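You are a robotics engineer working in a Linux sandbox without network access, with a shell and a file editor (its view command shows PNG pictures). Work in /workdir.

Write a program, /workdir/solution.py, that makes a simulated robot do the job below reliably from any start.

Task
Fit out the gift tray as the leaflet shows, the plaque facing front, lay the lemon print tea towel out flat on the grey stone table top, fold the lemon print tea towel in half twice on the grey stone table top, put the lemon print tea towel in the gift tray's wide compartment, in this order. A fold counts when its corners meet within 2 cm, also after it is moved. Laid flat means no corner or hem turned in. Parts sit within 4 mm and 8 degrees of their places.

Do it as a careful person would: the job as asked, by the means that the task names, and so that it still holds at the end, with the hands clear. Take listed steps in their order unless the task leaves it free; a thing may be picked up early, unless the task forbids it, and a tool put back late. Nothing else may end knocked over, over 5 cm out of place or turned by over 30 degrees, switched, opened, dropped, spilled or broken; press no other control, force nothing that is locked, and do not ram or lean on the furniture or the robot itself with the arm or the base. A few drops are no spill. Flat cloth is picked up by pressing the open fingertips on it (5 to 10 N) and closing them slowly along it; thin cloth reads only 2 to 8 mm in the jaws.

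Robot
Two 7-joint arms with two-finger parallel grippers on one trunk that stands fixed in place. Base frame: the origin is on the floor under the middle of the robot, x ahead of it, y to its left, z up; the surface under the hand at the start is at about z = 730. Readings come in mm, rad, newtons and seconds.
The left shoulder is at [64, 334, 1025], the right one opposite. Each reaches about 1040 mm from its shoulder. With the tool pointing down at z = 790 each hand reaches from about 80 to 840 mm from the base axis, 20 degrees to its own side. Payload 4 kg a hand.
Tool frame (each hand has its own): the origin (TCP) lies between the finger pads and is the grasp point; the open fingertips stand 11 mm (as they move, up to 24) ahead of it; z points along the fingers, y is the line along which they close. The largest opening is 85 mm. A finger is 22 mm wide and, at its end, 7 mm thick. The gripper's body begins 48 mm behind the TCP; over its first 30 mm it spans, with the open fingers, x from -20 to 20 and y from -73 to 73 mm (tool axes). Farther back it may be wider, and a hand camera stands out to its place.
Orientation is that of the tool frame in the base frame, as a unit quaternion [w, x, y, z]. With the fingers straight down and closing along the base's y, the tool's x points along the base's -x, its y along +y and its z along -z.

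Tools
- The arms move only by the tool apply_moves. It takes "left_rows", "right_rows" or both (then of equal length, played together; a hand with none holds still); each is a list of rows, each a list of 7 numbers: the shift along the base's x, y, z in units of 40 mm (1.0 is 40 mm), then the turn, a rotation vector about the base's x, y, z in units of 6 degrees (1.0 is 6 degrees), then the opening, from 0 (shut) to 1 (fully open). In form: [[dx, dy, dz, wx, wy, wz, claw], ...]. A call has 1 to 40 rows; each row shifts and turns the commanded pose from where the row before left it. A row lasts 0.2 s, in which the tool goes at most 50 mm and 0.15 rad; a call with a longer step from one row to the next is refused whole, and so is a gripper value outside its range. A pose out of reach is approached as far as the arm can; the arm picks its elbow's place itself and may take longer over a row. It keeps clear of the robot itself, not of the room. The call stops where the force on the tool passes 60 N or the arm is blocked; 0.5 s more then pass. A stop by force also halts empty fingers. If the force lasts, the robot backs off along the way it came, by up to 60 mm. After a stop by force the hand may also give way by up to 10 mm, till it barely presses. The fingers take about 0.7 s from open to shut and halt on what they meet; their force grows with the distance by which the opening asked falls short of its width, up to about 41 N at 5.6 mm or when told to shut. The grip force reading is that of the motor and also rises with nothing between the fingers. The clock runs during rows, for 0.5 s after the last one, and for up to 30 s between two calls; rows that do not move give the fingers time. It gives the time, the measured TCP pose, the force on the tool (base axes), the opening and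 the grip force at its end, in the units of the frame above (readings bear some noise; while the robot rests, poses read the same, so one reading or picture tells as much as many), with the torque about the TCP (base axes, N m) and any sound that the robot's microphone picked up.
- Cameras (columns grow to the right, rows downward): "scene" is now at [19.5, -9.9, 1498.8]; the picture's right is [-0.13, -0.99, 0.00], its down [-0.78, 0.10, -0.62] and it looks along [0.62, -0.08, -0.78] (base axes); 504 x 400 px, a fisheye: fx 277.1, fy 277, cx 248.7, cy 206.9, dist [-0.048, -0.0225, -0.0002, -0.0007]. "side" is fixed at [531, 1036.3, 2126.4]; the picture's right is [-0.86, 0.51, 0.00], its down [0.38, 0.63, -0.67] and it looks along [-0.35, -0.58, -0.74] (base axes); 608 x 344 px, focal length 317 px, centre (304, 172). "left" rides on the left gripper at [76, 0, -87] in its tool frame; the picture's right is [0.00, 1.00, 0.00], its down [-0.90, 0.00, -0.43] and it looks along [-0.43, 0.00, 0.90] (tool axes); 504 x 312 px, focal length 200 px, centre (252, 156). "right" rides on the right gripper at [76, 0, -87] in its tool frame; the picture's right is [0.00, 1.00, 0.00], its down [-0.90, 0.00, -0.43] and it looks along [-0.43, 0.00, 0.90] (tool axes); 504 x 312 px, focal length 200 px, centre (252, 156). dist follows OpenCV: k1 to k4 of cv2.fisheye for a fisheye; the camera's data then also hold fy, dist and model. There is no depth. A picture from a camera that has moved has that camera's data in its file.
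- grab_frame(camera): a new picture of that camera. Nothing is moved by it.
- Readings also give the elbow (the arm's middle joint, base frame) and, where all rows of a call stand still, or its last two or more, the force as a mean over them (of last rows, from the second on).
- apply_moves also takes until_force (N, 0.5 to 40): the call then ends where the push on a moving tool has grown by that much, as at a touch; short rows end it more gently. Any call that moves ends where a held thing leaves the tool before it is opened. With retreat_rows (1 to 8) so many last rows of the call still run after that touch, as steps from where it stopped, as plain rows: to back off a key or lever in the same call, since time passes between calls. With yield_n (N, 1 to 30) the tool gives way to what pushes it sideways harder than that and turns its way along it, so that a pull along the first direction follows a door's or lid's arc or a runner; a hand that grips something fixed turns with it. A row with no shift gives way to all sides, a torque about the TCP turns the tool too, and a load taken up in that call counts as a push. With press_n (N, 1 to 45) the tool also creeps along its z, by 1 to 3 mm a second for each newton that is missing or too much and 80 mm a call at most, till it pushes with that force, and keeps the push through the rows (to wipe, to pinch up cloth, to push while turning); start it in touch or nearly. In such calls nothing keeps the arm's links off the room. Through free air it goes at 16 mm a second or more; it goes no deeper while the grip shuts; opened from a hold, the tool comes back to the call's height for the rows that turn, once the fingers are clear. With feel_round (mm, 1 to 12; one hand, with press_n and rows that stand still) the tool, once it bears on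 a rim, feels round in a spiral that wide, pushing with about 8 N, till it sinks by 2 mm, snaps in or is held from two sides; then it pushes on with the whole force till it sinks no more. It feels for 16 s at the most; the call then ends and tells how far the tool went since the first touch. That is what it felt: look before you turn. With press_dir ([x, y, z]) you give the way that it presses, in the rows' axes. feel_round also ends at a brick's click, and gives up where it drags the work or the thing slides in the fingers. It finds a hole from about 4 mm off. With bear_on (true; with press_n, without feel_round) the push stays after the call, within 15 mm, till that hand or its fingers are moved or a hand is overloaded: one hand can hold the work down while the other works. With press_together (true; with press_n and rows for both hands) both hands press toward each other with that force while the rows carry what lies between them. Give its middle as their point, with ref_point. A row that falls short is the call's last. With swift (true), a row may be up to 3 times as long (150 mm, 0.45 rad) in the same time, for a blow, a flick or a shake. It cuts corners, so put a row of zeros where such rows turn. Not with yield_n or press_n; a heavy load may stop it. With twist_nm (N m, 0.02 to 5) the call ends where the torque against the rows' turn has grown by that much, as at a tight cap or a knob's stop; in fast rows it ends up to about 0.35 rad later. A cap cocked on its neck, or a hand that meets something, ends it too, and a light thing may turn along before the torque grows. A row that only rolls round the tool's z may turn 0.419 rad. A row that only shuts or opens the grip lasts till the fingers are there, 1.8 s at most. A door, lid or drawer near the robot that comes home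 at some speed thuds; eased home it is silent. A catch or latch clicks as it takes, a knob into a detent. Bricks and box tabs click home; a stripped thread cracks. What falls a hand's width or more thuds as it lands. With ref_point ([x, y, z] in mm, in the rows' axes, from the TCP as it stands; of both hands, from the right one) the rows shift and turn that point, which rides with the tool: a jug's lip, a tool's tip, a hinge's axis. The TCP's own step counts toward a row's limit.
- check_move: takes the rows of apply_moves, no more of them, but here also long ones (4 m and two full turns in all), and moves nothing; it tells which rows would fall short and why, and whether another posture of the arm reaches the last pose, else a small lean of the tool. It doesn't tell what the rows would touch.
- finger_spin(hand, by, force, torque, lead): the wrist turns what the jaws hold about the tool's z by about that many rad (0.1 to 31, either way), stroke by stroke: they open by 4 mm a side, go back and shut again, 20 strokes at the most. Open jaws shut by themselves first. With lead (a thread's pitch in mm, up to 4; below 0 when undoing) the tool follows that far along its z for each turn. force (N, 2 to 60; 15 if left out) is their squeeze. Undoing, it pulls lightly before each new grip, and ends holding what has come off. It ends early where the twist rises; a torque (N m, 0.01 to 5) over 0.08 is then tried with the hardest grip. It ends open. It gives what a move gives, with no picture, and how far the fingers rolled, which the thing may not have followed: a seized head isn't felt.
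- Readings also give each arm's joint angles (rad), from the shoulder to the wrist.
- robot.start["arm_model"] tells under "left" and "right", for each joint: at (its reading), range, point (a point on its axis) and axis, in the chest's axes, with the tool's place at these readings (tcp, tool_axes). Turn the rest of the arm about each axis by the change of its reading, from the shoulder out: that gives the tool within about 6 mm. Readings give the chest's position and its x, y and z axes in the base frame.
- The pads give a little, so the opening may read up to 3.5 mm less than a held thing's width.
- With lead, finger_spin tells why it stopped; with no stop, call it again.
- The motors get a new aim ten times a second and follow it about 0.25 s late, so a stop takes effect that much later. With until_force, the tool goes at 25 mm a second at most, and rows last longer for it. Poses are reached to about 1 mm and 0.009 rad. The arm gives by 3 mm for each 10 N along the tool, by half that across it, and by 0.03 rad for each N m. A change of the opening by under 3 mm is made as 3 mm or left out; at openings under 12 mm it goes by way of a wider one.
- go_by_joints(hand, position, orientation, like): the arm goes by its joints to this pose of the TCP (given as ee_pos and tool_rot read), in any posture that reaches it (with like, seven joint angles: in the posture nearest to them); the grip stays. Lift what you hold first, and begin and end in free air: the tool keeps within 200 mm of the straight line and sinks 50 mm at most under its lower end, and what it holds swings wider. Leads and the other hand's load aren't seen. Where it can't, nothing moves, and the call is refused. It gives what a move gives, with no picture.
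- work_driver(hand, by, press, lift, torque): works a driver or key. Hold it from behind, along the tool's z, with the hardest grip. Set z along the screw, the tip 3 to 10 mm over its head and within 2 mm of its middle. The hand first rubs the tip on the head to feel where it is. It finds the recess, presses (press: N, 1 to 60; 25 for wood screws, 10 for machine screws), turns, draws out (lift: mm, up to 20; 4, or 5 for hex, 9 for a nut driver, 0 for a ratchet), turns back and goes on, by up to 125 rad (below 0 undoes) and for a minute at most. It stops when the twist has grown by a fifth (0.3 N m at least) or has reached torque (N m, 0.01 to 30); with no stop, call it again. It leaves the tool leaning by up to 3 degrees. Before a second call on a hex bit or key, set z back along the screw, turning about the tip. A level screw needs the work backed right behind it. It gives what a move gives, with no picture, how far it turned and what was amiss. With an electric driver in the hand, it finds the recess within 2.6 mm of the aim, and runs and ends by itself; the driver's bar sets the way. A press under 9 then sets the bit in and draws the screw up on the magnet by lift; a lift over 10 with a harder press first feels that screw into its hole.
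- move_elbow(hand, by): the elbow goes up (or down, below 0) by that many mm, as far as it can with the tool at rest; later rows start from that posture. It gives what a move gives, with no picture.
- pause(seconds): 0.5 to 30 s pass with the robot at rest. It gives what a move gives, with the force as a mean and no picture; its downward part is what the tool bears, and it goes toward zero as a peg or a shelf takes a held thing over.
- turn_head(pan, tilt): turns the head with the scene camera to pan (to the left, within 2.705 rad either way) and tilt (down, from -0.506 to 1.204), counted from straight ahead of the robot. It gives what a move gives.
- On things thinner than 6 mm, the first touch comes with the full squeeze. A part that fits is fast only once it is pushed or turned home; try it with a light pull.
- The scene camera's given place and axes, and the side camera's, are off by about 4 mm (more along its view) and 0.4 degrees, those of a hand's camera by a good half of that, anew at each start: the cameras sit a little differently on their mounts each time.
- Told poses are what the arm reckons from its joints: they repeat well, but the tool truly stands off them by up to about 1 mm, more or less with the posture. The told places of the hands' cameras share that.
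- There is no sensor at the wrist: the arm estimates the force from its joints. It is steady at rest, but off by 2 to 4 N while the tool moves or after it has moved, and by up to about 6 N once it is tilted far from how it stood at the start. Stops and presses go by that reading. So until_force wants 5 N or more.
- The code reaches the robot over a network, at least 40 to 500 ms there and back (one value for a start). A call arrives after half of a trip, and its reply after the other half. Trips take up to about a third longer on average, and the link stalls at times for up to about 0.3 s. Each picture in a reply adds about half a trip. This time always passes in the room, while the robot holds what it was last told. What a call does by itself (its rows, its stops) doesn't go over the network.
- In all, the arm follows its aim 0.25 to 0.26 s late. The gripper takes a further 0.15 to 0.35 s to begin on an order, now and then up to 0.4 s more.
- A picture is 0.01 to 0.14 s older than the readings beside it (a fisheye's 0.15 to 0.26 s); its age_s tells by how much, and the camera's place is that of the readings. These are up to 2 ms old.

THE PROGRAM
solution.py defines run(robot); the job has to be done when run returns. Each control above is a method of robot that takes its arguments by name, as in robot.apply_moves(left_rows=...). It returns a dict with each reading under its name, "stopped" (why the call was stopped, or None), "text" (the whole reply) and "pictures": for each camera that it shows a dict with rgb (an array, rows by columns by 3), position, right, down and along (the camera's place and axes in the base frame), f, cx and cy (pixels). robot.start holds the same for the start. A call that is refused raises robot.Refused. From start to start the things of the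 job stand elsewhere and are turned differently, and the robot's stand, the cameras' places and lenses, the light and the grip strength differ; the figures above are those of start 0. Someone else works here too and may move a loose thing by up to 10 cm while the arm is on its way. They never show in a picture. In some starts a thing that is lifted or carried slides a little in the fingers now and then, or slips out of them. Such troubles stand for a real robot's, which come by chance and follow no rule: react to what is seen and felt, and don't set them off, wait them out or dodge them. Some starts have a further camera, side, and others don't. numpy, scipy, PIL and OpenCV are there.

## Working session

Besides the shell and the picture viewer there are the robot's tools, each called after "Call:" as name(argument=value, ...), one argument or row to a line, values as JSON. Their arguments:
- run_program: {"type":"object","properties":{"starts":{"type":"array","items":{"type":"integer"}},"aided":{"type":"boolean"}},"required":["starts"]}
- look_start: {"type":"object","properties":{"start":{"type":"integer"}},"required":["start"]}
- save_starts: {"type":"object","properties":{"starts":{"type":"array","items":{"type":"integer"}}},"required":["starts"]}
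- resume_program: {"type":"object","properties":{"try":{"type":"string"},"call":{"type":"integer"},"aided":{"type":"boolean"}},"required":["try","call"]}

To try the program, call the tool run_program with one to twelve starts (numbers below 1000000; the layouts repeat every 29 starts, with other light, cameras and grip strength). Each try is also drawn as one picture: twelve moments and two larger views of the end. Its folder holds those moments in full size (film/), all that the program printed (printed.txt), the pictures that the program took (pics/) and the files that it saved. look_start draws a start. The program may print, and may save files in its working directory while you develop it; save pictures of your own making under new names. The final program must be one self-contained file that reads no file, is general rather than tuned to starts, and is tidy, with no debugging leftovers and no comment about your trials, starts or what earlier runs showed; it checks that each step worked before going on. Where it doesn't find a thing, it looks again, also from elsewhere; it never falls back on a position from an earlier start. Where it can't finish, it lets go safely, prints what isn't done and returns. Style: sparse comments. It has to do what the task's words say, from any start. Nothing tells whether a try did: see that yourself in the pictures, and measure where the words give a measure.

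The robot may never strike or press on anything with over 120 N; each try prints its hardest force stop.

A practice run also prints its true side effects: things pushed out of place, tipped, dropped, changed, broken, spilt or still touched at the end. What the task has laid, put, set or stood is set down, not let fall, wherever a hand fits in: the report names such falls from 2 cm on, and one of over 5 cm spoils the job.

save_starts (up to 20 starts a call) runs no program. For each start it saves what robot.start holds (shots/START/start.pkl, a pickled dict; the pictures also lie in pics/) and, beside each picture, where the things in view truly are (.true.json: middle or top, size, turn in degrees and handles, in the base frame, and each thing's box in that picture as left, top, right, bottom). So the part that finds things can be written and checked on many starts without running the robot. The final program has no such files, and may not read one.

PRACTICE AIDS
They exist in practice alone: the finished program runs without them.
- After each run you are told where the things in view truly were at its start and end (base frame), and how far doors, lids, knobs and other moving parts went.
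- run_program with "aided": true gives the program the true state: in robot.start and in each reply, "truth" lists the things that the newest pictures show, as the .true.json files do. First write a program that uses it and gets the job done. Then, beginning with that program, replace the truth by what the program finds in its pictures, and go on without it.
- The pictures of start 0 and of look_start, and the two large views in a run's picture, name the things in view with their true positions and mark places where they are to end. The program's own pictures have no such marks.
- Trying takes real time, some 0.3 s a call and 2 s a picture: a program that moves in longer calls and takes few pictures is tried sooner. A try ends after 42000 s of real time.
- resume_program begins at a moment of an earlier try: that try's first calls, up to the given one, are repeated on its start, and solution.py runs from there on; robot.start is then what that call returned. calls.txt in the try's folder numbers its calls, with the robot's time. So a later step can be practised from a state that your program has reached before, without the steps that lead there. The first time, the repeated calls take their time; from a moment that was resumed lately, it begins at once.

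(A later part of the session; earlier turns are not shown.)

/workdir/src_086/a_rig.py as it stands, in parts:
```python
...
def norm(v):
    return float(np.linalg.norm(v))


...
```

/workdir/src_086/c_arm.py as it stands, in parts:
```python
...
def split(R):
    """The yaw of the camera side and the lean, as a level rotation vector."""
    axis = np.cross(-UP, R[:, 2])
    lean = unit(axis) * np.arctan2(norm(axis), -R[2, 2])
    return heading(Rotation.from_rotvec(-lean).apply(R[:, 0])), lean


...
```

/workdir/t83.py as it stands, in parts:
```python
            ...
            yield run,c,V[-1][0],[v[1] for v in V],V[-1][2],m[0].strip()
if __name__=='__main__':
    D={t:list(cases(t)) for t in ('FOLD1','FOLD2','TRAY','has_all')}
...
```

```bash
cd /workdir && cat src/t_cloth.py
```

```text
LONG, SHORT = 450.0, 314.0
STITCH, STRIPE, INSET, FLAP = 3.0, 13.0, 17.0, 53.0


def left_of(d):
    return np.cross(UP, d)


def unburnt(pic):
    """The picture with what is too bright for the camera counted as very bright."""
    colour = pic["colour"].copy()
    burnt, pale = pic["rgb"][..., :2].min(-1) >= 249, pic["rgb"][..., 2] >= 249
    colour[pale, 2] = colour[pale].max(-1)
    colour[burnt] *= np.maximum(1.35 / colour[burnt, :1], 1)
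    return dict(pic, colour=colour)


def hull_of(mask):
    hull = np.zeros(mask.shape, np.uint8)
    if mask.any():
        cv2.fillConvexPoly(hull, cv2.convexHull(np.argwhere(mask)[:, ::-1].astype(np.int32)), 1)
    return hull > 0


def cloth_mask(colour, usable, step):
    """The towel and its stripe. Where glare takes the cream away, cloth is what is lighter than the table nearby,
    and where it whitens the table too, what the print encloses."""
    def largest(mask):
        parts = [part for part in blobs(closed(mask, 2)) if (part & (lemon | stripe)).sum() > 300 / step ** 2]
        if not parts:
            raise Trouble("the towel is not in view")
        return parts[0]

    light, yellow, red = tints(colour, 0.7)
    cream = opened((yellow > 0.13) & (red < 0.045) & (light > 0.3) & usable, 1)
    lemon = opened((yellow > 0.45) & (red < 0.03 + 0.08 * yellow) & usable, 1)
    bare = usable & ~near(cream | (yellow < -0.16) & (light < 1), 35 / step) & (light > 0.6)
    ground, weight = (cv2.GaussianBlur(np.float32(image), (0, 0), 25 / step) + 1e-4 for image in (colour[..., 0] * bare, bare))
    bright = (colour[..., 0] > 1.13 * np.maximum(ground / weight, 1)) & usable
    burnt = colour[..., 0] > 1.3
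    dazzled = near(opened(bare & burnt, 2), 150 / step) & near(burnt, 12 / step)
    white = dazzled & near(burnt, 3 / step) & usable
    around = cv2.morphologyEx(colour[..., 0], cv2.MORPH_CLOSE, disc(9 / step))
    stripe = (yellow < 0.03) & (colour[..., 0] < 0.72 * around) & closed(cream | bright | white, 9 / step)
    stripe |= (yellow < -0.2) & usable & near(cream | bright | white, 7 / step)
    stripe &= ~dazzled | (yellow < -0.15) & (colour[..., 0] < 0.8)
    glare = near(stripe, 11 / step) | near(lemon, 24 / step) | (yellow > 0.045) & near(lemon, 75 / step)
    printed = opened(lemon | stripe, 1)
    sure = cream | stripe | lemon | bright & glare & ~dazzled | white & near(printed, 8 / step)
    printed &= largest(sure | white & near(printed, 40 / step))
    mask = opened(ndimage.binary_fill_holes(largest(sure | white & near(hull_of(printed), 6 / step))), 2)
    mask = largest(mask & near(opened(mask, 14 / step), 8 / step))
    return mask, stripe & mask


def outline_of(sheet, mask):
    """Evenly spaced points round a mask, with the mask to their left."""
    rim = max(cv2.findContours(mask.astype(np.uint8), cv2.RETR_EXTERNAL, cv2.CHAIN_APPROX_NONE)[0], key=len)
    line = sheet.point(ndimage.gaussian_filter1d(rim[:, 0, ::-1].astype(float), 1.5, axis=0, mode="wrap"))
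    if np.cross(line, np.roll(line, -1, 0))[:, 2].sum() < 0:
        line = line[::-1]
    line = np.vstack([line, line[:1]])
    arc = np.r_[0, np.cumsum(np.linalg.norm(np.diff(line, axis=0), axis=1))]
    return np.stack([np.interp(np.arange(0, arc[-1], STITCH), arc, line[:, i]) for i in range(3)], 1)


class Nook:
    """A point of the outline with the ways onward and back from it; true for a corner of the towel itself."""

    def __init__(self, index, tip, onward, back, true):
        self.index, self.tip, self.onward, self.back, self.true = index, tip, onward, back, true
        self.inward = unit(onward + back + 0.2 * left_of(onward - back))


class Line:
    """Two points to hang the towel from, left and right as seen toward its nearer end, with the flap between them and that end."""

    def __init__(self, left, right, flap, cost):
        self.ends, self.flap, self.cost = (left, right), flap, cost
        wide = norm(left - right) > SHORT + 10
        self.width, self.length = (LONG, SHORT) if wide else (SHORT, LONG)
        self.pairs = [self.ends] if flap else [self.ends, self.ends[::-1]]

    def flip(self):
        """Makes it a line by which the towel is laid on its other face."""
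        self.pairs, self.flap = [self.ends[::-1]], 0


class Cloth:
    """The towel as it shows from above: its outline, where that is a hem with its blue stripe, and its corners."""

    def __init__(self, sheet, colour, seen, allowed):
        self.sheet, self.colour, self.seen = sheet, colour, seen
        self.mask, self.stripe = cloth_mask(colour, seen & allowed, sheet.step)
        self.area = self.mask.sum() * sheet.step ** 2
        self.middle = sheet.points[self.mask].mean(0)
        self.depth = cv2.distanceTransform(self.mask.astype(np.uint8), cv2.DIST_L2, 5) * sheet.step
        self.outline = outline_of(sheet, self.mask)
        way = unit(self.shifted(4) - self.shifted(-4))
        inside = self.outline + np.arange(5, 22, 1.5)[:, None, None] * left_of(way)
        striped = sheet.sample(self.stripe, inside).max(0) > 0.4
        self.hemmed = ndimage.uniform_filter1d(striped.astype(float), 11, mode="wrap") > 0.55
        a, b = unit(self.outline - self.shifted(-13)), unit(self.shifted(13) - self.outline)
        self.bend = np.degrees(np.arctan2(np.cross(a, b)[:, 2], (a * b).sum(1)))
        peaks = (self.bend >= min(52, self.bend.max())) & (self.bend == ndimage.maximum_filter1d(self.bend, 41, mode="wrap"))
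        self.tips = [self.nook_at(k) for k in np.flatnonzero(peaks)]
        self.corners = [nook for nook in self.tips if nook.true]

    def shifted(self, count):
        return np.roll(self.outline, -count, 0)

    def nook_at(self, k):
        n, runs = len(self.outline), (np.arange(3, 24), -np.arange(3, 24))
        ways = [unit(self.outline[(k + run[15:]) % n].mean(0) - self.outline[(k + run[:5]) % n].mean(0)) for run in runs]
        true = min(self.hemmed[(k + run) % n].mean() for run in runs) > 0.7
        return Nook(k, self.outline[k], *ways, bool(true))

    def hem_lines(self):
        """For each end of the towel, the line nearest to it that joins two straight hems, if there is one."""
        spots = np.flatnonzero(ndimage.minimum_filter1d(self.hemmed, 19, mode="wrap") & (abs(self.bend) < 16))
        if not len(spots):
            return
        points, ways = self.outline[spots], unit(self.shifted(10) - self.shifted(-10))[spots]
        along, across = (np.einsum("knx,kx->kn", self.outline - points[:, None], axis) for axis in (ways, left_of(ways)))
        ahead, behind = ((sense * along * (across < 45)).max(1) for sense in (1, -1))
        chords, forward = points - points[:, None], unit(ways[:, None] - ways)
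        skew = abs((unit(chords) * forward).sum(-1))
        fits = (ways @ ways.T < -0.85) & ((chords * left_of(forward)).sum(-1) > 220) & (skew < 0.2)
        fits &= (np.minimum(ahead[:, None], behind) >= FLAP) & (np.maximum(ahead[:, None], behind) < np.minimum(0.36 * (ahead + behind), 98))
        while fits.any():
            i, j = np.unravel_index(np.where(fits, ahead[:, None] + behind + 100 * skew, np.inf).argmin(), fits.shape)
            end = np.roll(self.hemmed, -spots[i])[:(spots[j] - spots[i]) % len(self.outline)]
            sharp = sum(norm(corner.tip - points[k]) < 80 and self.blunt(corner) < 10 for corner in self.corners for k in (i, j))
            flap = max(ahead[i], behind[j])
            yield Line(*(points[k] + INSET * left_of(ways[k]) for k in (j, i)), flap, flap / 20 - 2 * sharp - 3 * end.mean())
            fits &= forward @ forward[i, j] < 0.7

    def tip_lines(self, opening):
        """Lines between two outermost points; good ones are long, have little cloth ahead and hems behind them."""
        n, run = len(self.outline), np.arange(5, 40)
        for j, i in {tuple(int(np.argmax(self.outline @ direction(yaw + off))) for off in (50, -50)) for yaw in range(0, 360, 15)}:
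            left, right = self.outline[[j, i]]
            forward = left_of(unit(right - left))
            worth = min(norm(left - right), SHORT) - max(norm(left - right) - LONG, 0) * 3 - 2 * ((self.outline - left) @ forward).max()
            worth += 90 * (self.hemmed[(j + run) % n].mean() + self.hemmed[i - run].mean())
            worth += 60 * sum(norm(corner.tip - tip) < 25 for corner in self.corners for tip in (left, right))
            yield Line(*(self.room_for(tip, forward, opening) for tip in (left, right)), 0, 20 - worth / 40)

    def room_for(self, tip, way, opening):
        """The point nearest to a tip at which both open fingertips stand on the cloth."""
        grid = np.stack(np.meshgrid(np.arange(-90, 91, 2.0), np.arange(-90, 91, 2.0), [0.0]), -1).reshape(-1, 3)
        feet = np.array([s * (opening / 2 + 6) * way + t * 9 * left_of(way) for s in (-1, 1) for t in (-1, 1)])
        depth = self.sheet.sample(self.depth, tip + grid[:, None] + feet).min(1)
        return tip + grid[np.argmin(np.linalg.norm(grid, axis=1) + 1000 * (depth < 2))]

    def box(self):
        """The least rectangle round the outline: its frame, with y the axis nearer to the base's y, and its size."""
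        middle, size, angle = cv2.minAreaRect(self.outline[:, :2].astype(np.float32))
        quarters = int(round(angle / 90))
        return Place(at(middle, self.middle[2]), angle - 90 * quarters), np.roll(size, quarters)

    def quad(self):
        """The four outermost points: near right, far right, far left, near left."""
        flat = self.box()[0].into(self.outline)
        return self.outline[np.argmax(flat[:, :2] @ np.array([[-1, 1, 1, -1], [-1, -1, 1, 1]]), 0)]

    def squared(self, reach=32):
        """The same corners, taken where the sides next to them would meet."""
        quad, corners = self.quad(), []
        for corner, before, after in zip(quad, np.roll(quad, 1, 0), np.roll(quad, -1, 0)):
            ways = unit([before - corner, after - corner])
            normals = np.array([left_of(way) for way in ways])[:, :2]
            points = np.array([self.rim(corner + reach * way, inward)[:2] for way, inward in zip(ways, ways[::-1])])
            corners.append(at(np.linalg.pinv(normals) @ (normals * points).sum(1), corner[2]))
        return np.array(corners)

    def rim(self, point, inward):
        """Where the line through a point close to the outline crosses it."""
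        line = self.outline - point
        close = (abs(line @ left_of(inward)) < 9) & (abs(line @ inward) < 60)
        return point + inward * (np.median(line[close] @ inward) if close.any() else 0)

    def outermost(self, point, way, radius):
        """The point of the outline round this one that lies farthest this way."""
        close = self.outline[np.linalg.norm(self.outline - point, axis=1) < radius]
        best = max(close, key=lambda p: p @ way, default=point)
        return best if norm(best - point) < radius - 2 * STITCH else point

    def across(self, a, b, inset):
        """On the line through two points close to the outline, the two that lie this far within it."""
        return np.array([self.rim(p, unit(q - p)) + inset * unit(q - p) for p, q in ((a, b), (b, a))])

    def recess(self, k):
        """How far the corner of the top layer, known by the bend of its stripe, stays behind this one of the four outermost."""
        corner, after, _, before = np.roll(self.squared(), -k, 0)
        ways, grid = unit([before - corner, after - corner]), np.indices((80, 80)).reshape(2, -1).T - 10.0
        legs = np.array([[a + t * b for t in (-0.3, -0.15, 0, 0.15, 0.3)] for a, b in (ways, ways[::-1])])
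        points = corner + (grid @ ways)[:, None, None, None] + np.arange(0, 28, 3)[:, None] * legs[:, :, None]
        match = self.sheet.sample(self.stripe, points).mean(3).max(2).min(1)
        bends = grid[match > min(0.8, match.max() - 0.05)]
        astray = match.max() < 0.6 or (self.stripe & (self.depth > 42)).sum() > 200 / self.sheet.step ** 2
        return np.inf if astray else norm(bends[bends.sum(1) > bends.sum(1).max() - 2].mean(0) - STRIPE)

    def blunt(self, corner):
        """How far a corner stays behind the point where its two hems would meet."""
        n = len(self.outline)
        a, b = (self.outline[(corner.index + run) % n].mean(0) for run in (np.arange(8, 24), -np.arange(8, 24)))
        normals = np.array([left_of(corner.onward), left_of(corner.back)])[:, :2]
        meet = np.linalg.lstsq(normals, [normals[0] @ a[:2], normals[1] @ b[:2]], rcond=None)[0]
        return float((corner.tip[:2] - meet) @ corner.inward[:2])

    def mitres(self):
        """For an open towel: frames at the points where its hems meet, with x inward."""
        sharp = [corner.tip - self.blunt(corner) * corner.inward for corner in self.corners]
        tips = np.array([next((p for p in sharp if norm(p - tip) < 45), tip) for tip in self.squared(65)])
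        return [Place(tip, heading(unit(a - tip) + unit(b - tip))) for tip, a, b in zip(tips, np.roll(tips, 1, 0), np.roll(tips, -1, 0))]

    def is_open(self):
        return len(self.corners) > 1 and self.hemmed.mean() > 0.87 and self.area > max(0.6 * LONG * SHORT, 0.8 * self.box()[1].prod())

    def gathers(self):
        """For an open towel: by how much its most gathered side is short, and two points between which to pull that out."""
        tips = np.array([place.origin for place in self.mitres()])
        sides = np.linalg.norm(np.roll(tips, -1, 0) - tips, axis=1)
        short = np.maximum(np.roll([LONG, SHORT] * 2, int(sides[1::2].sum() > sides[::2].sum())) - sides, 1)
        k = short.argmax()
        a, b, c, d = np.roll(tips, -k, 0)
        share = max(short[k - 2] / (short[k] + short[k - 2]), 0.1)
        return short[k], self.across(a + share * (d - a), b + share * (c - b), 10)

    def is_oblong(self, size, slack):
        corners = self.squared()
        sides = np.linalg.norm(np.roll(corners, -1, 0) - corners, axis=1)
        return abs(sides + 4 - np.tile(size, 2)).max() < slack + 4 and abs(self.area / self.box()[1].prod() - 1) < 0.14

    def shows_all(self, blunt):
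        """Whether all hems and corners lie open."""
        return len(self.corners) == 4 and self.hemmed.mean() > 0.965 and max(map(self.blunt, self.corners)) < blunt

    def is_smooth(self, slack):
        return self.is_open() and self.gathers()[0] < slack
```

View /workdir/runs/086_start247/film.png

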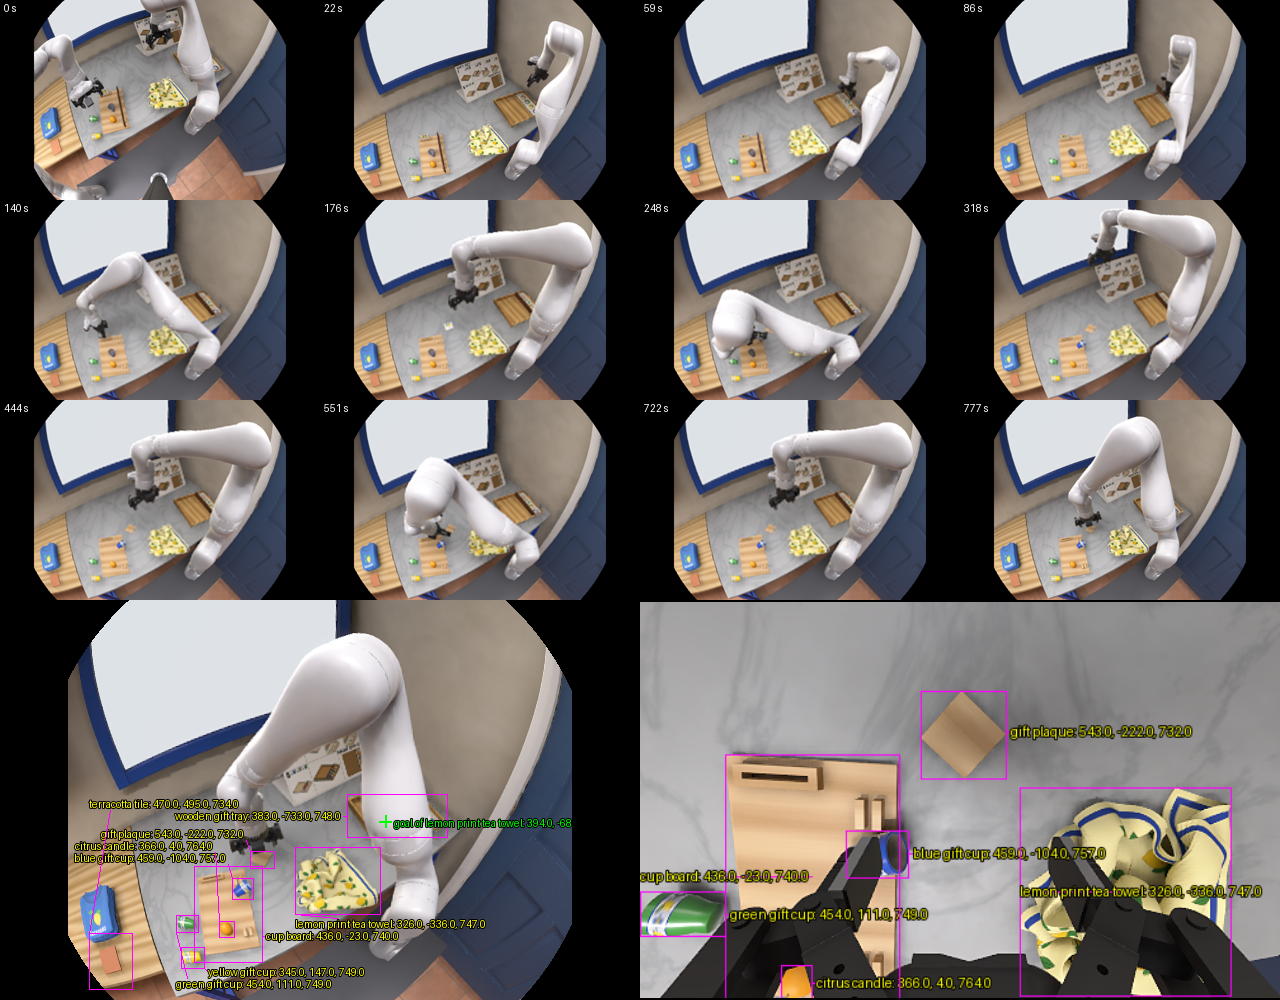

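```bash
cd /workdir && cat > r86.py <<'E'
import glob,json,os,re,numpy as np,cv2
END={240:((505,-488,-86),[[387,-386,745],[399,-366,740],[393,-369,737],[377,-387,743]]),
241:((415,-480,-166),[[513,-354,739],[512,-354,737],[493,-354,748],[515,-356,741]]),
242:((456,-480,-179),[[585,-376,741],[582,-378,739],[570,-382,744],[581,-381,742]]),
243:((389,-878,-93),[[295,-749,737],[296,-744,738],[300,-744,740],[301,-752,748]]),
244:((482,-713,-70),[[343,-632,737],[346,-633,739],[347,-626,742],[351,-645,752]]),
245:((499,-428,-93),[[411,-295,743],[425,-283,738],[428,-283,737],[420,-291,737]]),
246:((408,-628,-82),[[285,-524,737],[287,-514,737],[296,-515,743],[300,-520,744]]),
248:((487,-651,170),[[613,-566,756],[627,-574,745],[631,-575,738],[618,-594,737]]),
250:((535,-526,-82),[[415,-429,737],[411,-423,737],[409,-426,741],[410,-440,745]]),
251:((501,-768,-95),[[408,-637,739],[406,-649,741],[408,-643,737],[406,-640,738]])}
def files(s,run='086'): return sorted(glob.glob(f'/workdir/runs/{run}_start{s}/pics/*.png'),key=lambda f:int(os.path.basename(f).split('_')[0]))
def load(f):
    j=json.load(open(f[:-4]+'.json')); j['rgb']=cv2.imread(f)[...,::-1]; return j
E
python3 - <<'E'
from r86 import *
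f=files(240)[-5]; print(open(f[:-4]+'.json').read()[:700])
for s in END: print(s,' '.join(os.path.basename(f)[:-4].replace('_right','r').replace('_left','l').replace('_scene','s') for f in files(s)[-22:]))
E
cat src/b_cam.py
```

```text
{"position": [377.5, -386.4, 1080.4], "right": [0.0708, -0.9975, -0.005], "down": [-0.9817, -0.0706, 0.1769], "along": [-0.1768, -0.0077, -0.9843], "f": 200.2, "cx": 252.0, "cy": 156.0, "age_s": 0.021}
240 676l 680r 683r 687l 691r 693r 715r 728r 743l 748l 749r 760r 766r 769r 786l 789s 799r 802r 804r 806s 816s 827s
241 1116r 1118r 1136r 1150r 1164l 1169l 1170r 1182r 1184r 1191r 1194r 1209r 1212r 1227l 1230s 1239r 1243r 1245r 1258r 1268r 1270s 1281s
242 1264r 1268r 1271r 1274r 1276r 1292r 1308l 1313l 1314r 1326r 1334r 1337r 1349r 1352r 1368l 1371s 1380r 1384r 1387r 1402r 1404s 1416s
243 1220r 1224r 1243r 1245r 1261l 1266l 1267r 1278r 1280r 1287r 1289r 1302r 1305r 1307r 1324l 1327s 1336r 1340r 1342r 1353r 1355s 1365s
244 795r 798l 809l 813r 816r 836r 849l 855l 856r 868r 875r 877r 888r 891r 907l 910s 919r 923r 925r 936r 938s 949s
245 665l 669l 672r 678r 683r 685r 703r 705r 723l 728l 729r 739r 745r 749r 764l 767s 776r 779r 781r 783s 796s 807s
246 1463l 1466l 1470r 1473r 1475r 1491r 1505l 1510l 1511r 1522r 1528r 1530r 1542r 1545r 1561l 1565s 1575r 1578r 1580r 1591r 1593s 1604s
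248 370r 373r 377r 379r 397r 399r 414l 419l 420r 432r 438r 440r 453r 456r 473l 476s 485r 488r 490r 502r 504s 515s
250 808r 811r 815l 819r 821r 836r 838r 853l 858l 859r 870r 872r 878r 881r 883r 898l 901s 910r 913r 915r 917s 928s
251 748r 751r 755r 758r 760r 778r 794l 800l 801r 812r 819r 821r 832r 835r 851l 854s 863r 866r 868r 879r 881s 892s


def project(pic, points):
    """Pixels of base-frame points; far outside the picture for those behind the camera."""
    d = np.asarray(points, float) - pic["position"]
    x, y, z = d @ pic["right"], d @ pic["down"], d @ pic["along"]
    if pic.get("model") == "fisheye":
        r = np.hypot(x, y) + 1e-9
        t = np.arctan2(r, z)
        k = pic["dist"]
        s = t * (1 + k[0] * t ** 2 + k[1] * t ** 4 + k[2] * t ** 6 + k[3] * t ** 8) / r
        seen = t < 1.05
    else:
        s = 1 / np.maximum(z, 1e-3)
        seen = z > 5
    uv = np.stack([pic["cx"] + pic["f"] * s * x, pic["cy"] + pic.get("fy", pic["f"]) * s * y], -1) - 0.5
    return np.where(seen[..., None], uv, -1e4)


def rays(pic, uv):
    uv = np.asarray(uv, float) + 0.5
    x, y = (uv[..., 0] - pic["cx"]) / pic["f"], (uv[..., 1] - pic["cy"]) / pic.get("fy", pic["f"])
    if pic.get("model") == "fisheye":
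        r = np.hypot(x, y) + 1e-9
        k, t = pic["dist"], r
        for _ in range(12):
            t = np.minimum(r / (1 + k[0] * t ** 2 + k[1] * t ** 4 + k[2] * t ** 6 + k[3] * t ** 8), 1.4)
        x, y = x * np.tan(t) / r, y * np.tan(t) / r
    return x[..., None] * pic["right"] + y[..., None] * pic["down"] + pic["along"]


def on_level(pic, uv, z):
    """Where the rays through these pixels meet the level z."""
    d = rays(pic, uv)
    return pic["position"] + d * ((z - pic["position"][2]) / np.minimum(d[..., 2], -1e-3))[..., None]
```

```bash
cd /workdir && cat > m86.py <<'E'
from r86 import *
def views(s):
    F=files(s); k=max(i for i,f in enumerate(F) if 'left' in f); return F[k+2],F[k+3]
if __name__=='__main__':
    T=[]
    for s,(t,c) in END.items():
        p=load(views(s)[1]); P=np.array(p['position']); d=np.array([P[0],P[1],742.])-P
        u=int(p['cx']+p['f']*(d@p['right'])/(d@p['along'])); v=int(p['cy']+p['f']*(d@p['down'])/(d@p['along']))
        im=cv2.resize(p['rgb'][max(v-50,0):v+50,u-50:u+50,::-1],(400,400),interpolation=cv2.INTER_CUBIC)
        a=np.radians(t[2]); R=np.array([[np.cos(a),-np.sin(a)],[np.sin(a),np.cos(a)]]); c=np.array(c,float); q=(c[:,:2]-t[:2])@R
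        print(s,np.c_[q,c[:,2]-736].round().astype(int).tolist())
        cv2.putText(im,'%d gap %.0f'%(s,max(np.linalg.norm(x-y) for x in c for y in c)),(5,20),0,0.7,(0,0,255),2); T.append(im)
    cv2.imwrite('/tmp/m.png',np.vstack([np.hstack(T[:5]),np.hstack(T[5:])]))
E
python3 m86.py; sed -n '/def view_pose/,/^    def [a-z_]*(self.*gaze/p' src/*.py | head -60
```

```text
240 [[-110, -111, 9], [-129, -97, 4], [-127, -103, 1], [-110, -121, 7]]
241 [[-126, -99, 3], [-125, -99, 1], [-106, -103, 12], [-127, -96, 5]]
242 [[-131, -102, 5], [-128, -100, 3], [-116, -96, 8], [-127, -97, 6]]
243 [[-124, -101, 1], [-129, -100, 2], [-129, -96, 4], [-121, -94, 12]]
244 [[-124, -103, 1], [-122, -100, 3], [-128, -97, 6], [-109, -100, 16]]
245 [[-128, -95, 7], [-141, -81, 2], [-141, -78, 1], [-133, -86, 1]]
246 [[-120, -107, 1], [-130, -104, 1], [-127, -95, 7], [-122, -92, 8]]
248 [[-109, -106, 20], [-125, -100, 9], [-129, -100, 2], [-119, -79, 1]]
250 [[-113, -105, 1], [-119, -108, 1], [-117, -111, 5], [-103, -112, 9]]
251 [[-122, -104, 3], [-110, -105, 5], [-116, -104, 1], [-119, -106, 2]]
    def view_pose(self, h, target, distance, yaws=None, pitch=15.0):
        """A pose whose camera has the target in the part of the picture that the fingers leave free."""
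        arm, best = self.arm[h], (np.inf, None)
        base = arm.azimuth(target)
        for rank, yaw in enumerate(base + np.arange(-150, 151, 30) if yaws is None else yaws):
            for extra in (0, -15, 15, 30, 45):
                R = tool(yaw, pitch + extra)
                p = target - distance * (R @ unit([-0.22, 0, 1])) - R @ CAMERA_AT
                cost = self.cost(h, p, R, JAW, room=35) + abs(extra) / 25
                cost += np.degrees(norm(rotvec(R @ self.aim[h][1].T))) / 250 if yaws is None else rank / 10
                best = min(best, (cost, (p, R)), key=lambda b: b[0])
        if best[1] is None:
            raise Trouble(f"no view of {np.round(target)} for the {h} hand")
        return best[1]

    def look(self, h, target, distance, yaws=None, pitch=15.0):
        p, R = self.view_pose(h, np.asarray(target, float), distance, yaws, pitch)
        self.travel(h, p, R, min(p[2], 880), None if h in self.load else JAW)
        return self.frame(h)

    def park(self, h, wide=20):
        arm = self.arm[h]
        u, v, z = self.table.into(at(arm.shoulder + 420 * direction(wide if h == "left" else -wide), 1080))
        p = self.table.out([u, max(v, -440), z])
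        self.travel(h, p, tool(arm.azimuth(p)), 880)


class Sheet:
    """A level grid for pictures drawn from straight above."""

    def __init__(self, place, low, high, step):
        self.place, self.low, self.step = place, np.array(low, float), step
        a, b = np.meshgrid(*(np.arange(low[i], high[i], step) for i in (0, 1)), indexing="ij")
        self.points = place.out(np.stack([a, b, 0 * a], -1))

    def index(self, p):
        return (self.place.into(p)[..., :2] - self.low) / self.step

    def point(self, index):
        flat = np.asarray(index, float) * self.step + self.low
        return self.place.out(np.concatenate([flat, 0 * flat[..., :1]], -1))

    def sample(self, image, p):
        index = self.index(p)
        values = ndimage.map_coordinates(np.asarray(image, np.float32), index.reshape(-1, 2).T, order=1)
        return values.reshape(index.shape[:-1])

    def glare(self, colour):
        return cv2.GaussianBlur(colour[..., 2], (0, 0), 16 / self.step)

    def draw(self, pics, height=0.0):
        """Colours at this height, each from the picture that shows the spot best, and where there are any."""
        points = self.points + height * UP
        colour, best = np.ones(points.shape, np.float32), np.zeros(points.shape[:2])
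        for pic in pics:
            uv = project(pic, points).astype(np.float32)
            line = pic["position"] - points
            far = np.linalg.norm(line, axis=-1)
            worth = cv2.remap(pic["free"], uv[..., 0], uv[..., 1], cv2.INTER_NEAREST) * (line[..., 2] / far) ** 2 / far
            seen = cv2.remap(pic["colour"], uv[..., 0], uv[..., 1], cv2.INTER_CUBIC, borderMode=cv2.BORDER_REPLICATE)
```

View /tmp/m.png

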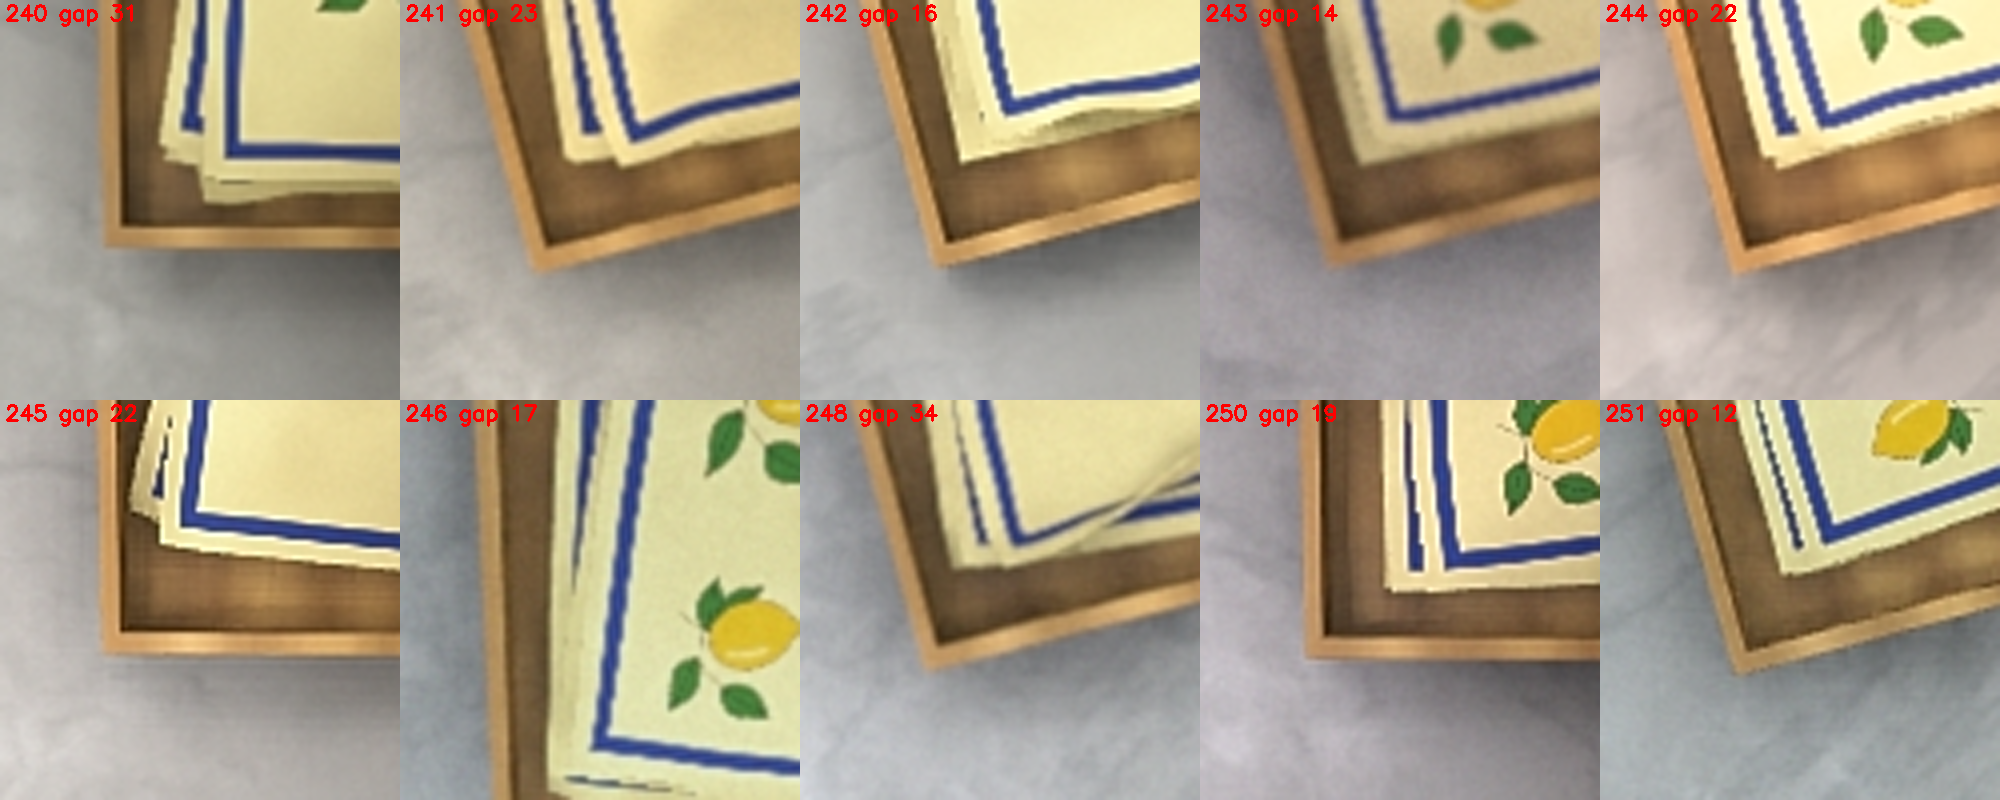

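```bash
cd /workdir && cat xy.py exp_head.py | cut -c1-260; grep -n "def gaps\|def cor\|def resumed" -A9 exp_towel.py exp_tray.py | cut -c1-260; grep -vE "^   " runs/085_start235/out.txt | tail -22 | cut -c1-200
```

```text
I=lambda v:str(np.round(np.nan_to_num(v,posinf=99)).astype(int).tolist()).replace(' ','')
def sides(c): q=c.squared(); return I([norm(q[i]-q[(i+1)%4]) for i in range(4)])
class Late(Exception): pass
class Y(Dev):
    limit=6000; verbose=0; stage=''
    def snap(s,m,cams=(),fr=None):
        for h in cams: s.frame(h)
        fr=fr or s.pack
        P('  ',m,'c=%d'%len(LOG),gaps(s)[-1] if s.stage=='stow' else '',I(fr.into(cor(s))),I([fr.into(s.pos(h)+TIP*s.rot(h)[:,2]) for h in HANDS]),*[s.width(h) for h in HANDS])
    def unwind(s,h,limit=1.6):
        j=s.joints(h); n=len(LOG); super().unwind(h,limit)
        if len(LOG)>n: P('UNWIND',h,limit,n,L(j),L(s.joints(h)))
    def next_lay(s,c,f):
        if time.time()-T0>s.limit: raise Late
        if f: P('   FLIP')
        return super().next_lay(c,f)
    def pinch_both(s,lift,o,shear=0):
        if shear: P('   shear %.0f'%shear)
        super().pinch_both(lift,o,shear)
    def named(s,name,f,*a):
        s.stage=name
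        try: return f(*a)
        except Trouble as e: P('X',name,str(e)[:130]); raise
        finally: s.stage=''
    def first_fold(s,*a): return s.named('f1',super().first_fold,*a)
    def second_fold(s,*a): return s.named('f2',super().second_fold,*a)
    def stow(s,*a):
        s.named('stow',super().stow,*a); P('GOOD t=%.0f r=%.0f'%(s.now['time'],time.time()-T0))
        if time.time()-T0<s.limit-700: raise Trouble('forced')
    def take_out(s): P('TAKE OUT'); return s.named('out',super().take_out)
    def trace(s,flap,h,*a):
        s.tracer=h; super().trace(flap,h,*a); s.tracer=None; s.snap('traced',(h,))
    tracer=None
    def move(s,*a,**k):
        r=super().move(*a,**k)
        if s.tracer and s.verbose: s.snap('.',(s.tracer,))
        return r
    def unroll(s,h,*a):
        s.snap('unroll',HANDS if s.verbose else (h,)); super().unroll(h,*a)
    def folded(s,size,*a):
        try: return super().folded(size,*a)
        finally:
            c=s.last; two=size==QUARTERED
            P('FOLD%d'%(1+two),sides(c),'%.2f'%(c.area/c.box()[1].prod()),*[I(c.recess(k)) for k in (0,3)[two:]],'gap',gaps(s)[-1] if two else I(gaps(s)[:2]),'c=%d'%len(LOG))
    def view_tray(s,*a):
        c,off=super().view_tray(*a); k=np.linalg.norm(c.quad()-s.tray.out([-141,-128,0]),axis=1).argmin()
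        P('TRAY %.2f'%(off[c.mask]<(103,136)).all(1).mean(),sides(c),I(c.box()[1]),I(c.recess(k)),'gap',gaps(s)[-1],I(s.tray.into(cor(s))),round(tw(s)['top_z']-730),'c=%d'%len(LOG)); return c,off
    def curl(s,place):
        r=super().curl(place); C=cor(s); k=np.linalg.norm(C-place.origin,axis=1).argmin(); s.k=k
        P('   curl%d %.1f true'%(k,r[1]),I(Place(r[0],place.yaw).into(C[k])),'c=%d'%len(LOG)); return r
    def crimp(s,tip,inward,k):
        super().crimp(tip,inward,k); P('   crimp ->',I(Place(tip,heading(inward)).into(cor(s)[s.k])))
    def has_all(s,flap,h):
        r=super().has_all(flap,h); P('   has_all',r,s.width(h),'c=%d'%(len(LOG)-1)); return r
import time,pickle
LOG=[]; TRUTH={}
_call=Rig.call
OUT=open('out.txt','w')
def P(*a): print(*a,file=OUT,flush=True)
def call(self,name,**a):
    t=time.time(); r=_call(self,name,**a)
    for o in r.get('truth') or []: TRUTH[o['name']]=o
    LOG.append((name,a,{k:v for k,v in r.items() if k!='pictures'},time.time()-t))
    if name=='grab_frame': pickle.dump(LOG,open('log.pkl','wb'))
    odd=[l[:130] for l in r['text'].split('\n') if 'short' in l or ('stopped' in l and 'as was asked' not in l)]
    if odd and name!='check_move': P('  !',len(LOG),odd)
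    return r
Rig.call=call
def thing(g,n):
    for o in g.robot.start.get('truth') or []: TRUTH.setdefault(o['name'],o)
    for t in TRUTH.values():
        if n in t['name']: return t
NAMES={'divider':'tray divider','plaque':'gift plaque','candle':'citrus candle','green cup':'green gift cup','yellow cup':'yellow gift cup','blue cup':'blue gift cup'}
def err(a,b): return np.r_[b.into(a.origin)[:2],wrap(a.yaw-b.yaw)].round(1).tolist() if a is not None else None
def plc(o): return Place(at(o['centre'],730),o['yaw'])
def true_place(g,part):
    o=thing(g,NAMES[part.name]); return Place(o['centre'],o['yaw']-(90 if part is PLAQUE else 0),o['tilt'] if o['tilt']>10 else 0)
def L(v,n=1): return np.round(v,n).tolist()
T0=time.time()
def guarded(f):
    def run(robot):
        try: f(robot)
        except Exception:
            import traceback; P(traceback.format_exc()[-200:])
        pickle.dump(LOG,open('log.pkl','wb'))
    return run
exp_towel.py:2:def cor(g): return np.array(tw(g)['own_corners'])
exp_towel.py-3-T0=time.time()
exp_towel.py-4-def say(g,m):
exp_towel.py-5-    P('%s c=%d t=%.0f r=%.0f'%(m,len(LOG),g.now['time'],time.time()-T0),(g.table.into(cor(g))).round().astype(int).tolist(),tw(g)['lies_open'],g.width('left'),g.width('right'))
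exp_towel.py-6-def show_cloth(c,extra=()):
exp_towel.py-7-    im=np.clip(c.colour*150,0,255).astype(np.uint8)[...,::-1].copy(); im[~c.seen]//=3
exp_towel.py-8-    ix=lambda p:tuple(int(v) for v in np.round(c.sheet.index(p)[::-1]))
exp_towel.py-9-    for p,h in zip(c.outline,c.hemmed):
exp_towel.py-10-        if not h: cv2.circle(im,ix(p),1,(255,0,255),-1)
exp_towel.py-11-    for n in c.tips: cv2.circle(im,ix(n.tip),7,(0,0,255) if n.true else (255,255,255),2)
--
exp_towel.py:50:def gaps(g):
exp_towel.py-51-    c=cor(g); return sorted(round(norm(c[i]-c[j])) for i in range(4) for j in range(i))
exp_towel.py-52-class Again:
exp_towel.py-53-    def __init__(s,robot):
exp_towel.py-54-        s.r=robot; s.start=dict(robot.start); s.start.update(robot.pause(seconds=0.5)); now=dict(s.start); s.start.update(STATE['start']); s.now=now
exp_towel.py-55-        s.start['pictures']={'scene':{'position':np.array([20,0,1499.])}}; s.start['truth']=robot.start.get('truth')
exp_towel.py-56-    def __getattr__(s,k): return getattr(s.r,k)
exp_towel.py:57:def resumed(robot,cls=Dev):
exp_towel.py-58-    r=Again(robot); g=cls(r); g.now.update(r.now); S=STATE
exp_towel.py-59-    g.set_table(Place(*S['table'])); g.set_tray(Place(*S['tray'])); g.set_board(Place(*S['board'])); g.leaflet=Place(*S['leaflet'])
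exp_towel.py-60-    g.solids["leaflet"]=[easel(g.leaflet,(-215,-104,-50),(215,96,270),26)]; g.mount=np.array(S['mount'],float); g.grey={k:np.array(v) for k,v in S['grey'].items()}
exp_towel.py-61-    g.towel=1; g.pack=S.get('pack') and Place(*S['pack'])
exp_towel.py-62-    for p in PARTS: g.note(p,g.seat(p))
exp_towel.py-63-    return g
S12r a=0.40 n=1 c=389 t=1084 r=3367 [[401, 430, 11], [309, 10, 1], [156, 1, 7], [377, 299, 1]] 0.4 85.1 85.1
S13r a=0.49 n=2 c=402 t=1135 r=3590 [[380, 402, 1], [321, -28, 6], [198, -94, 6], [355, 248, 8]] 0.49 85.1 85.1
S14r a=0.31 n=0 c=414 t=1180 r=3742 [[212, 423, 2], [178, 30, 16], [196, 151, 1], [168, 236, 10]] 0.31 84.8 85.1
S15r a=0.62 n=1 c=433 t=1238 r=4020 [[429, 417, 1], [358, 28, 1], [258, -57, 9], [195, 363, 1]] 0.6 84.8 85.1
S16r a=0.86 n=2 c=450 t=1295 r=4213 [[107, 421, 1], [127, -23, 9], [347, -30, 9], [335, 416, 5]] 0.85 85.1 85.1
S17r a=0.76 n=4 [238, 450, 235, 441] [3, 4, 4, 2] hem=1.00 c=465 t=1351 r=4385 [[40, 408, 8], [50, -32, 11], [284, -44, 6], [275, 406, 10]] 0.75 85.1 84.8
S18r a=0.96 n=4 [266, 451, 288, 444] [-2, 4, 6, 3] hem=1.00 c=480 t=1387 r=4455 [[18, 409, 1], [52, -35, 9], [316, -43, 6], [310, 405, 10]] 0.94 84.8 84.8
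S19r a=0.99 n=4 [301, 438, 306, 444] [-2, 5, 4, 1] hem=1.00 c=494 t=1420 r=4516 [[8, 410, 1], [22, -34, 9], [319, -43, 4], [315, 398, 10]] 0.96 85.1 84.8
S20r a=0.99 n=4 [301, 440, 303, 444] [-2, 5, 5, 1] hem=1.00 c=515 t=1476 r=4596 [[8, 410, 1], [22, -34, 9], [319, -43, 4], [315, 398, 10]] 0.96 85.1 84.8
S21r a=0.51 n=2 c=532 t=1534 r=4793 [[69, 243, 4], [71, 241, 11], [109, -63, 1], [116, -69, 1]] 0.51 85.1 84.8
FOLD1 [227,320,221,313] 0.98 7 1 gap [8,9] c=532
S22l a=0.50 n=1 c=547 t=1578 r=4972 [[73, 239, 4], [77, 237, 12], [113, -64, 25], [116, -64, 23]] 0.5 85.1 3.1
S23r a=0.26 n=1 c=566 t=1618 r=5188 [[82, 249, 4], [83, 250, 11], [83, 252, 19], [89, 240, 26]] 0.27 85.1 85.1
FOLD2 [230,162,221,163] 0.98 11 gap 25 c=566
S24r a=0.26 n=1 c=589 t=1669 r=5290 [[165, 275, 4], [167, 277, 11], [169, 280, 15], [171, 268, 21]] 0.27 85.1 85.1
FOLD2 [230,161,222,162] 0.98 11 gap 19 c=589
  ! 594 ['stopped in row 6 (right hand): the held thing left the tool; the commanded pose is now the measured one']
TRAY 1.00 [124,158,158,160] [157,161] 12 gap 18 [[-122,-101,10],[-126,-98,16],[-128,-100,19],[-116,-94,26]] 37 c=618
GOOD t=1747 r=5724
STOWED c=618 r=5724
DONE c=646 r=5842
END gap 18 [[-121,-102,10],[-125,-100,16],[-126,-101,18],[-114,-96,26]]
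```

```bash
cd /workdir && cat > st86.py <<'E'
import glob,re,pickle,numpy as np
for d in sorted(glob.glob('runs/08[0-5]_*')):
    try: lines=open(d+'/out.txt').read().split('\n')
    except: continue
    T=[i for i,l in enumerate(lines) if l.startswith('TRAY ') and 'gap' in l and not lines[i-1].startswith('TAKE')]
    if not T: continue
    Lg=pickle.load(open(d+'/log.pkl','rb'))
    def cor(c):
        for e in Lg[:c][::-1]:
            for o in e[2].get('truth') or []:
                if 'towel' in o['name'] and 'own_corners' in o: return np.array(o['own_corners'],float),np.array(o['centre'],float)
    for i in T:
        if any(l.startswith('TAKE') for l in lines[max(i-3,0):i]): continue
        f=[j for j in range(i) if lines[j].startswith('FOLD2')]; f1=[j for j in range(i) if lines[j].startswith('FOLD1')]
        if not f or not f1: continue
        f=[j for j in f if j>f1[-1]]; tr=[j for j in range(f[-1],i) if 'traced' in lines[j]]
        C=lambda j:int(re.search(r'c=(\d+)',lines[j]).group(1))
        end=np.array(eval(re.search(r'(\[\[.*\]\])',lines[i]).group(1)),float); order=np.argsort(end[:,2]+cor(C(f[0]))[0][:,2])
        out=[]
        for j in [f[0],f[-1]]+tr[-1:]:
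            c,m=cor(C(j))
            if 'traced' not in lines[j]:
                v=c.mean(0)-m; a=np.arctan2(v[1],v[0])-np.arctan2(-112,-79); R=np.array([[np.cos(a),-np.sin(a),0],[np.sin(a),np.cos(a),0],[0,0,1]])
            q=(c[order]-[*c[order[1]][:2],730])@R; out.append(q)
        out.append(end[order]-[*end[order[1]][:2],6])
        print(d[5:].replace('start',''),' | '.join(' '.join('%d,%d'%(round(p[0]),round(p[1])) for p in q[[0,2,3]])+' z%d'%q[3,2] for q in out))
E
time python3 st86.py
```

```text
082_196 6,2 4,1 4,10 z10 | 8,1 5,1 5,10 z7 | 6,-2 3,-1 7,2 z24 | 9,-2 5,-1 11,2 z8
084_217 3,2 -3,2 1,12 z7 | 3,3 -3,3 0,11 z6 | 5,-3 -2,0 2,5 z27 | 8,-3 -1,2 6,4 z7
084_218 7,3 4,1 9,4 z8 | 6,4 3,1 8,4 z8 | 6,0 -1,3 5,6 z22 | 9,1 0,2 10,9 z6
084_219 -3,4 -5,5 0,2 z6 | -2,5 -3,4 0,3 z6 | -2,-8 -3,2 1,3 z23 | 4,-10 -1,2 5,3 z6
084_224 1,3 -3,10 3,0 z10 | 1,3 -4,9 3,0 z10 | 4,-1 -2,8 4,0 z20 | 6,-2 -2,5 8,0 z10
084_225 7,2 2,9 7,19 z18 | 9,1 3,8 8,19 z18 | 6,-3 3,4 8,12 z24 | 0,-7 1,4 13,14 z27
084_227 4,-12 5,-9 10,-4 z9 | 4,-12 4,-8 10,-3 z9 | 35,-59 35,-52 12,-2 z31 | 65,-31 79,-17 10,-6 z20
085_229 -3,1 -6,2 -6,3 z5 | -2,1 -7,3 -7,4 z5 | -2,3 -4,2 -1,3 z22 | 0,0 -2,0 4,1 z6
085_231 1,2 -5,1 -1,3 z7 | 1,1 -6,2 -1,4 z6 | -3,0 -4,5 1,5 z26 | 6,-3 -4,5 6,3 z6
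085_232 3,2 -2,3 0,12 z8 | 2,3 -3,3 -1,13 z8 | 6,-10 -2,4 4,6 z23 | 15,-12 -2,7 8,8 z7
085_232 2,7 -7,8 -3,5 z14 | 1,7 -8,8 -3,7 z14 | 4,1 -4,2 1,1 z23 | 6,-2 -3,1 4,0 z10
085_234 0,2 -3,5 9,5 z10 | 0,2 -3,4 8,4 z10 | 0,0 -3,4 4,4 z23 | 1,0 -4,4 10,3 z11
085_235 1,-1 -2,0 10,6 z26 | 2,0 -3,1 7,7 z21 | 3,-1 -2,0 4,4 z24 | 4,-3 -2,-2 10,4 z20
085_236 2,2 -6,8 0,7 z7 | 3,1 -6,7 0,6 z7 | 3,-3 -5,8 0,6 z25 | 5,-3 -5,6 2,3 z6
085_236 2,2 -4,8 0,9 z9 | 2,3 -3,8 0,10 z8 | 1,-2 -2,7 3,8 z24 | 4,-2 -3,6 6,6 z9
085_237 -3,7 -8,9 1,8 z13 | -3,8 -8,8 1,8 z13 | 1,1 -8,10 0,11 z27 | 1,2 -8,10 6,12 z13
085_238 2,-1 -3,10 4,0 z18 | 3,-1 -2,10 5,0 z17 | 0,2 -4,14 3,0 z27 | -1,7 -5,14 11,-1 z12
085_239 2,4 2,1 7,2 z18 | 3,3 3,1 8,2 z18 | 2,-3 2,1 5,0 z25 | 6,-3 1,0 9,2 z15
real	0m1.139s
user	0m1.145s
sys	0m0.061s
```

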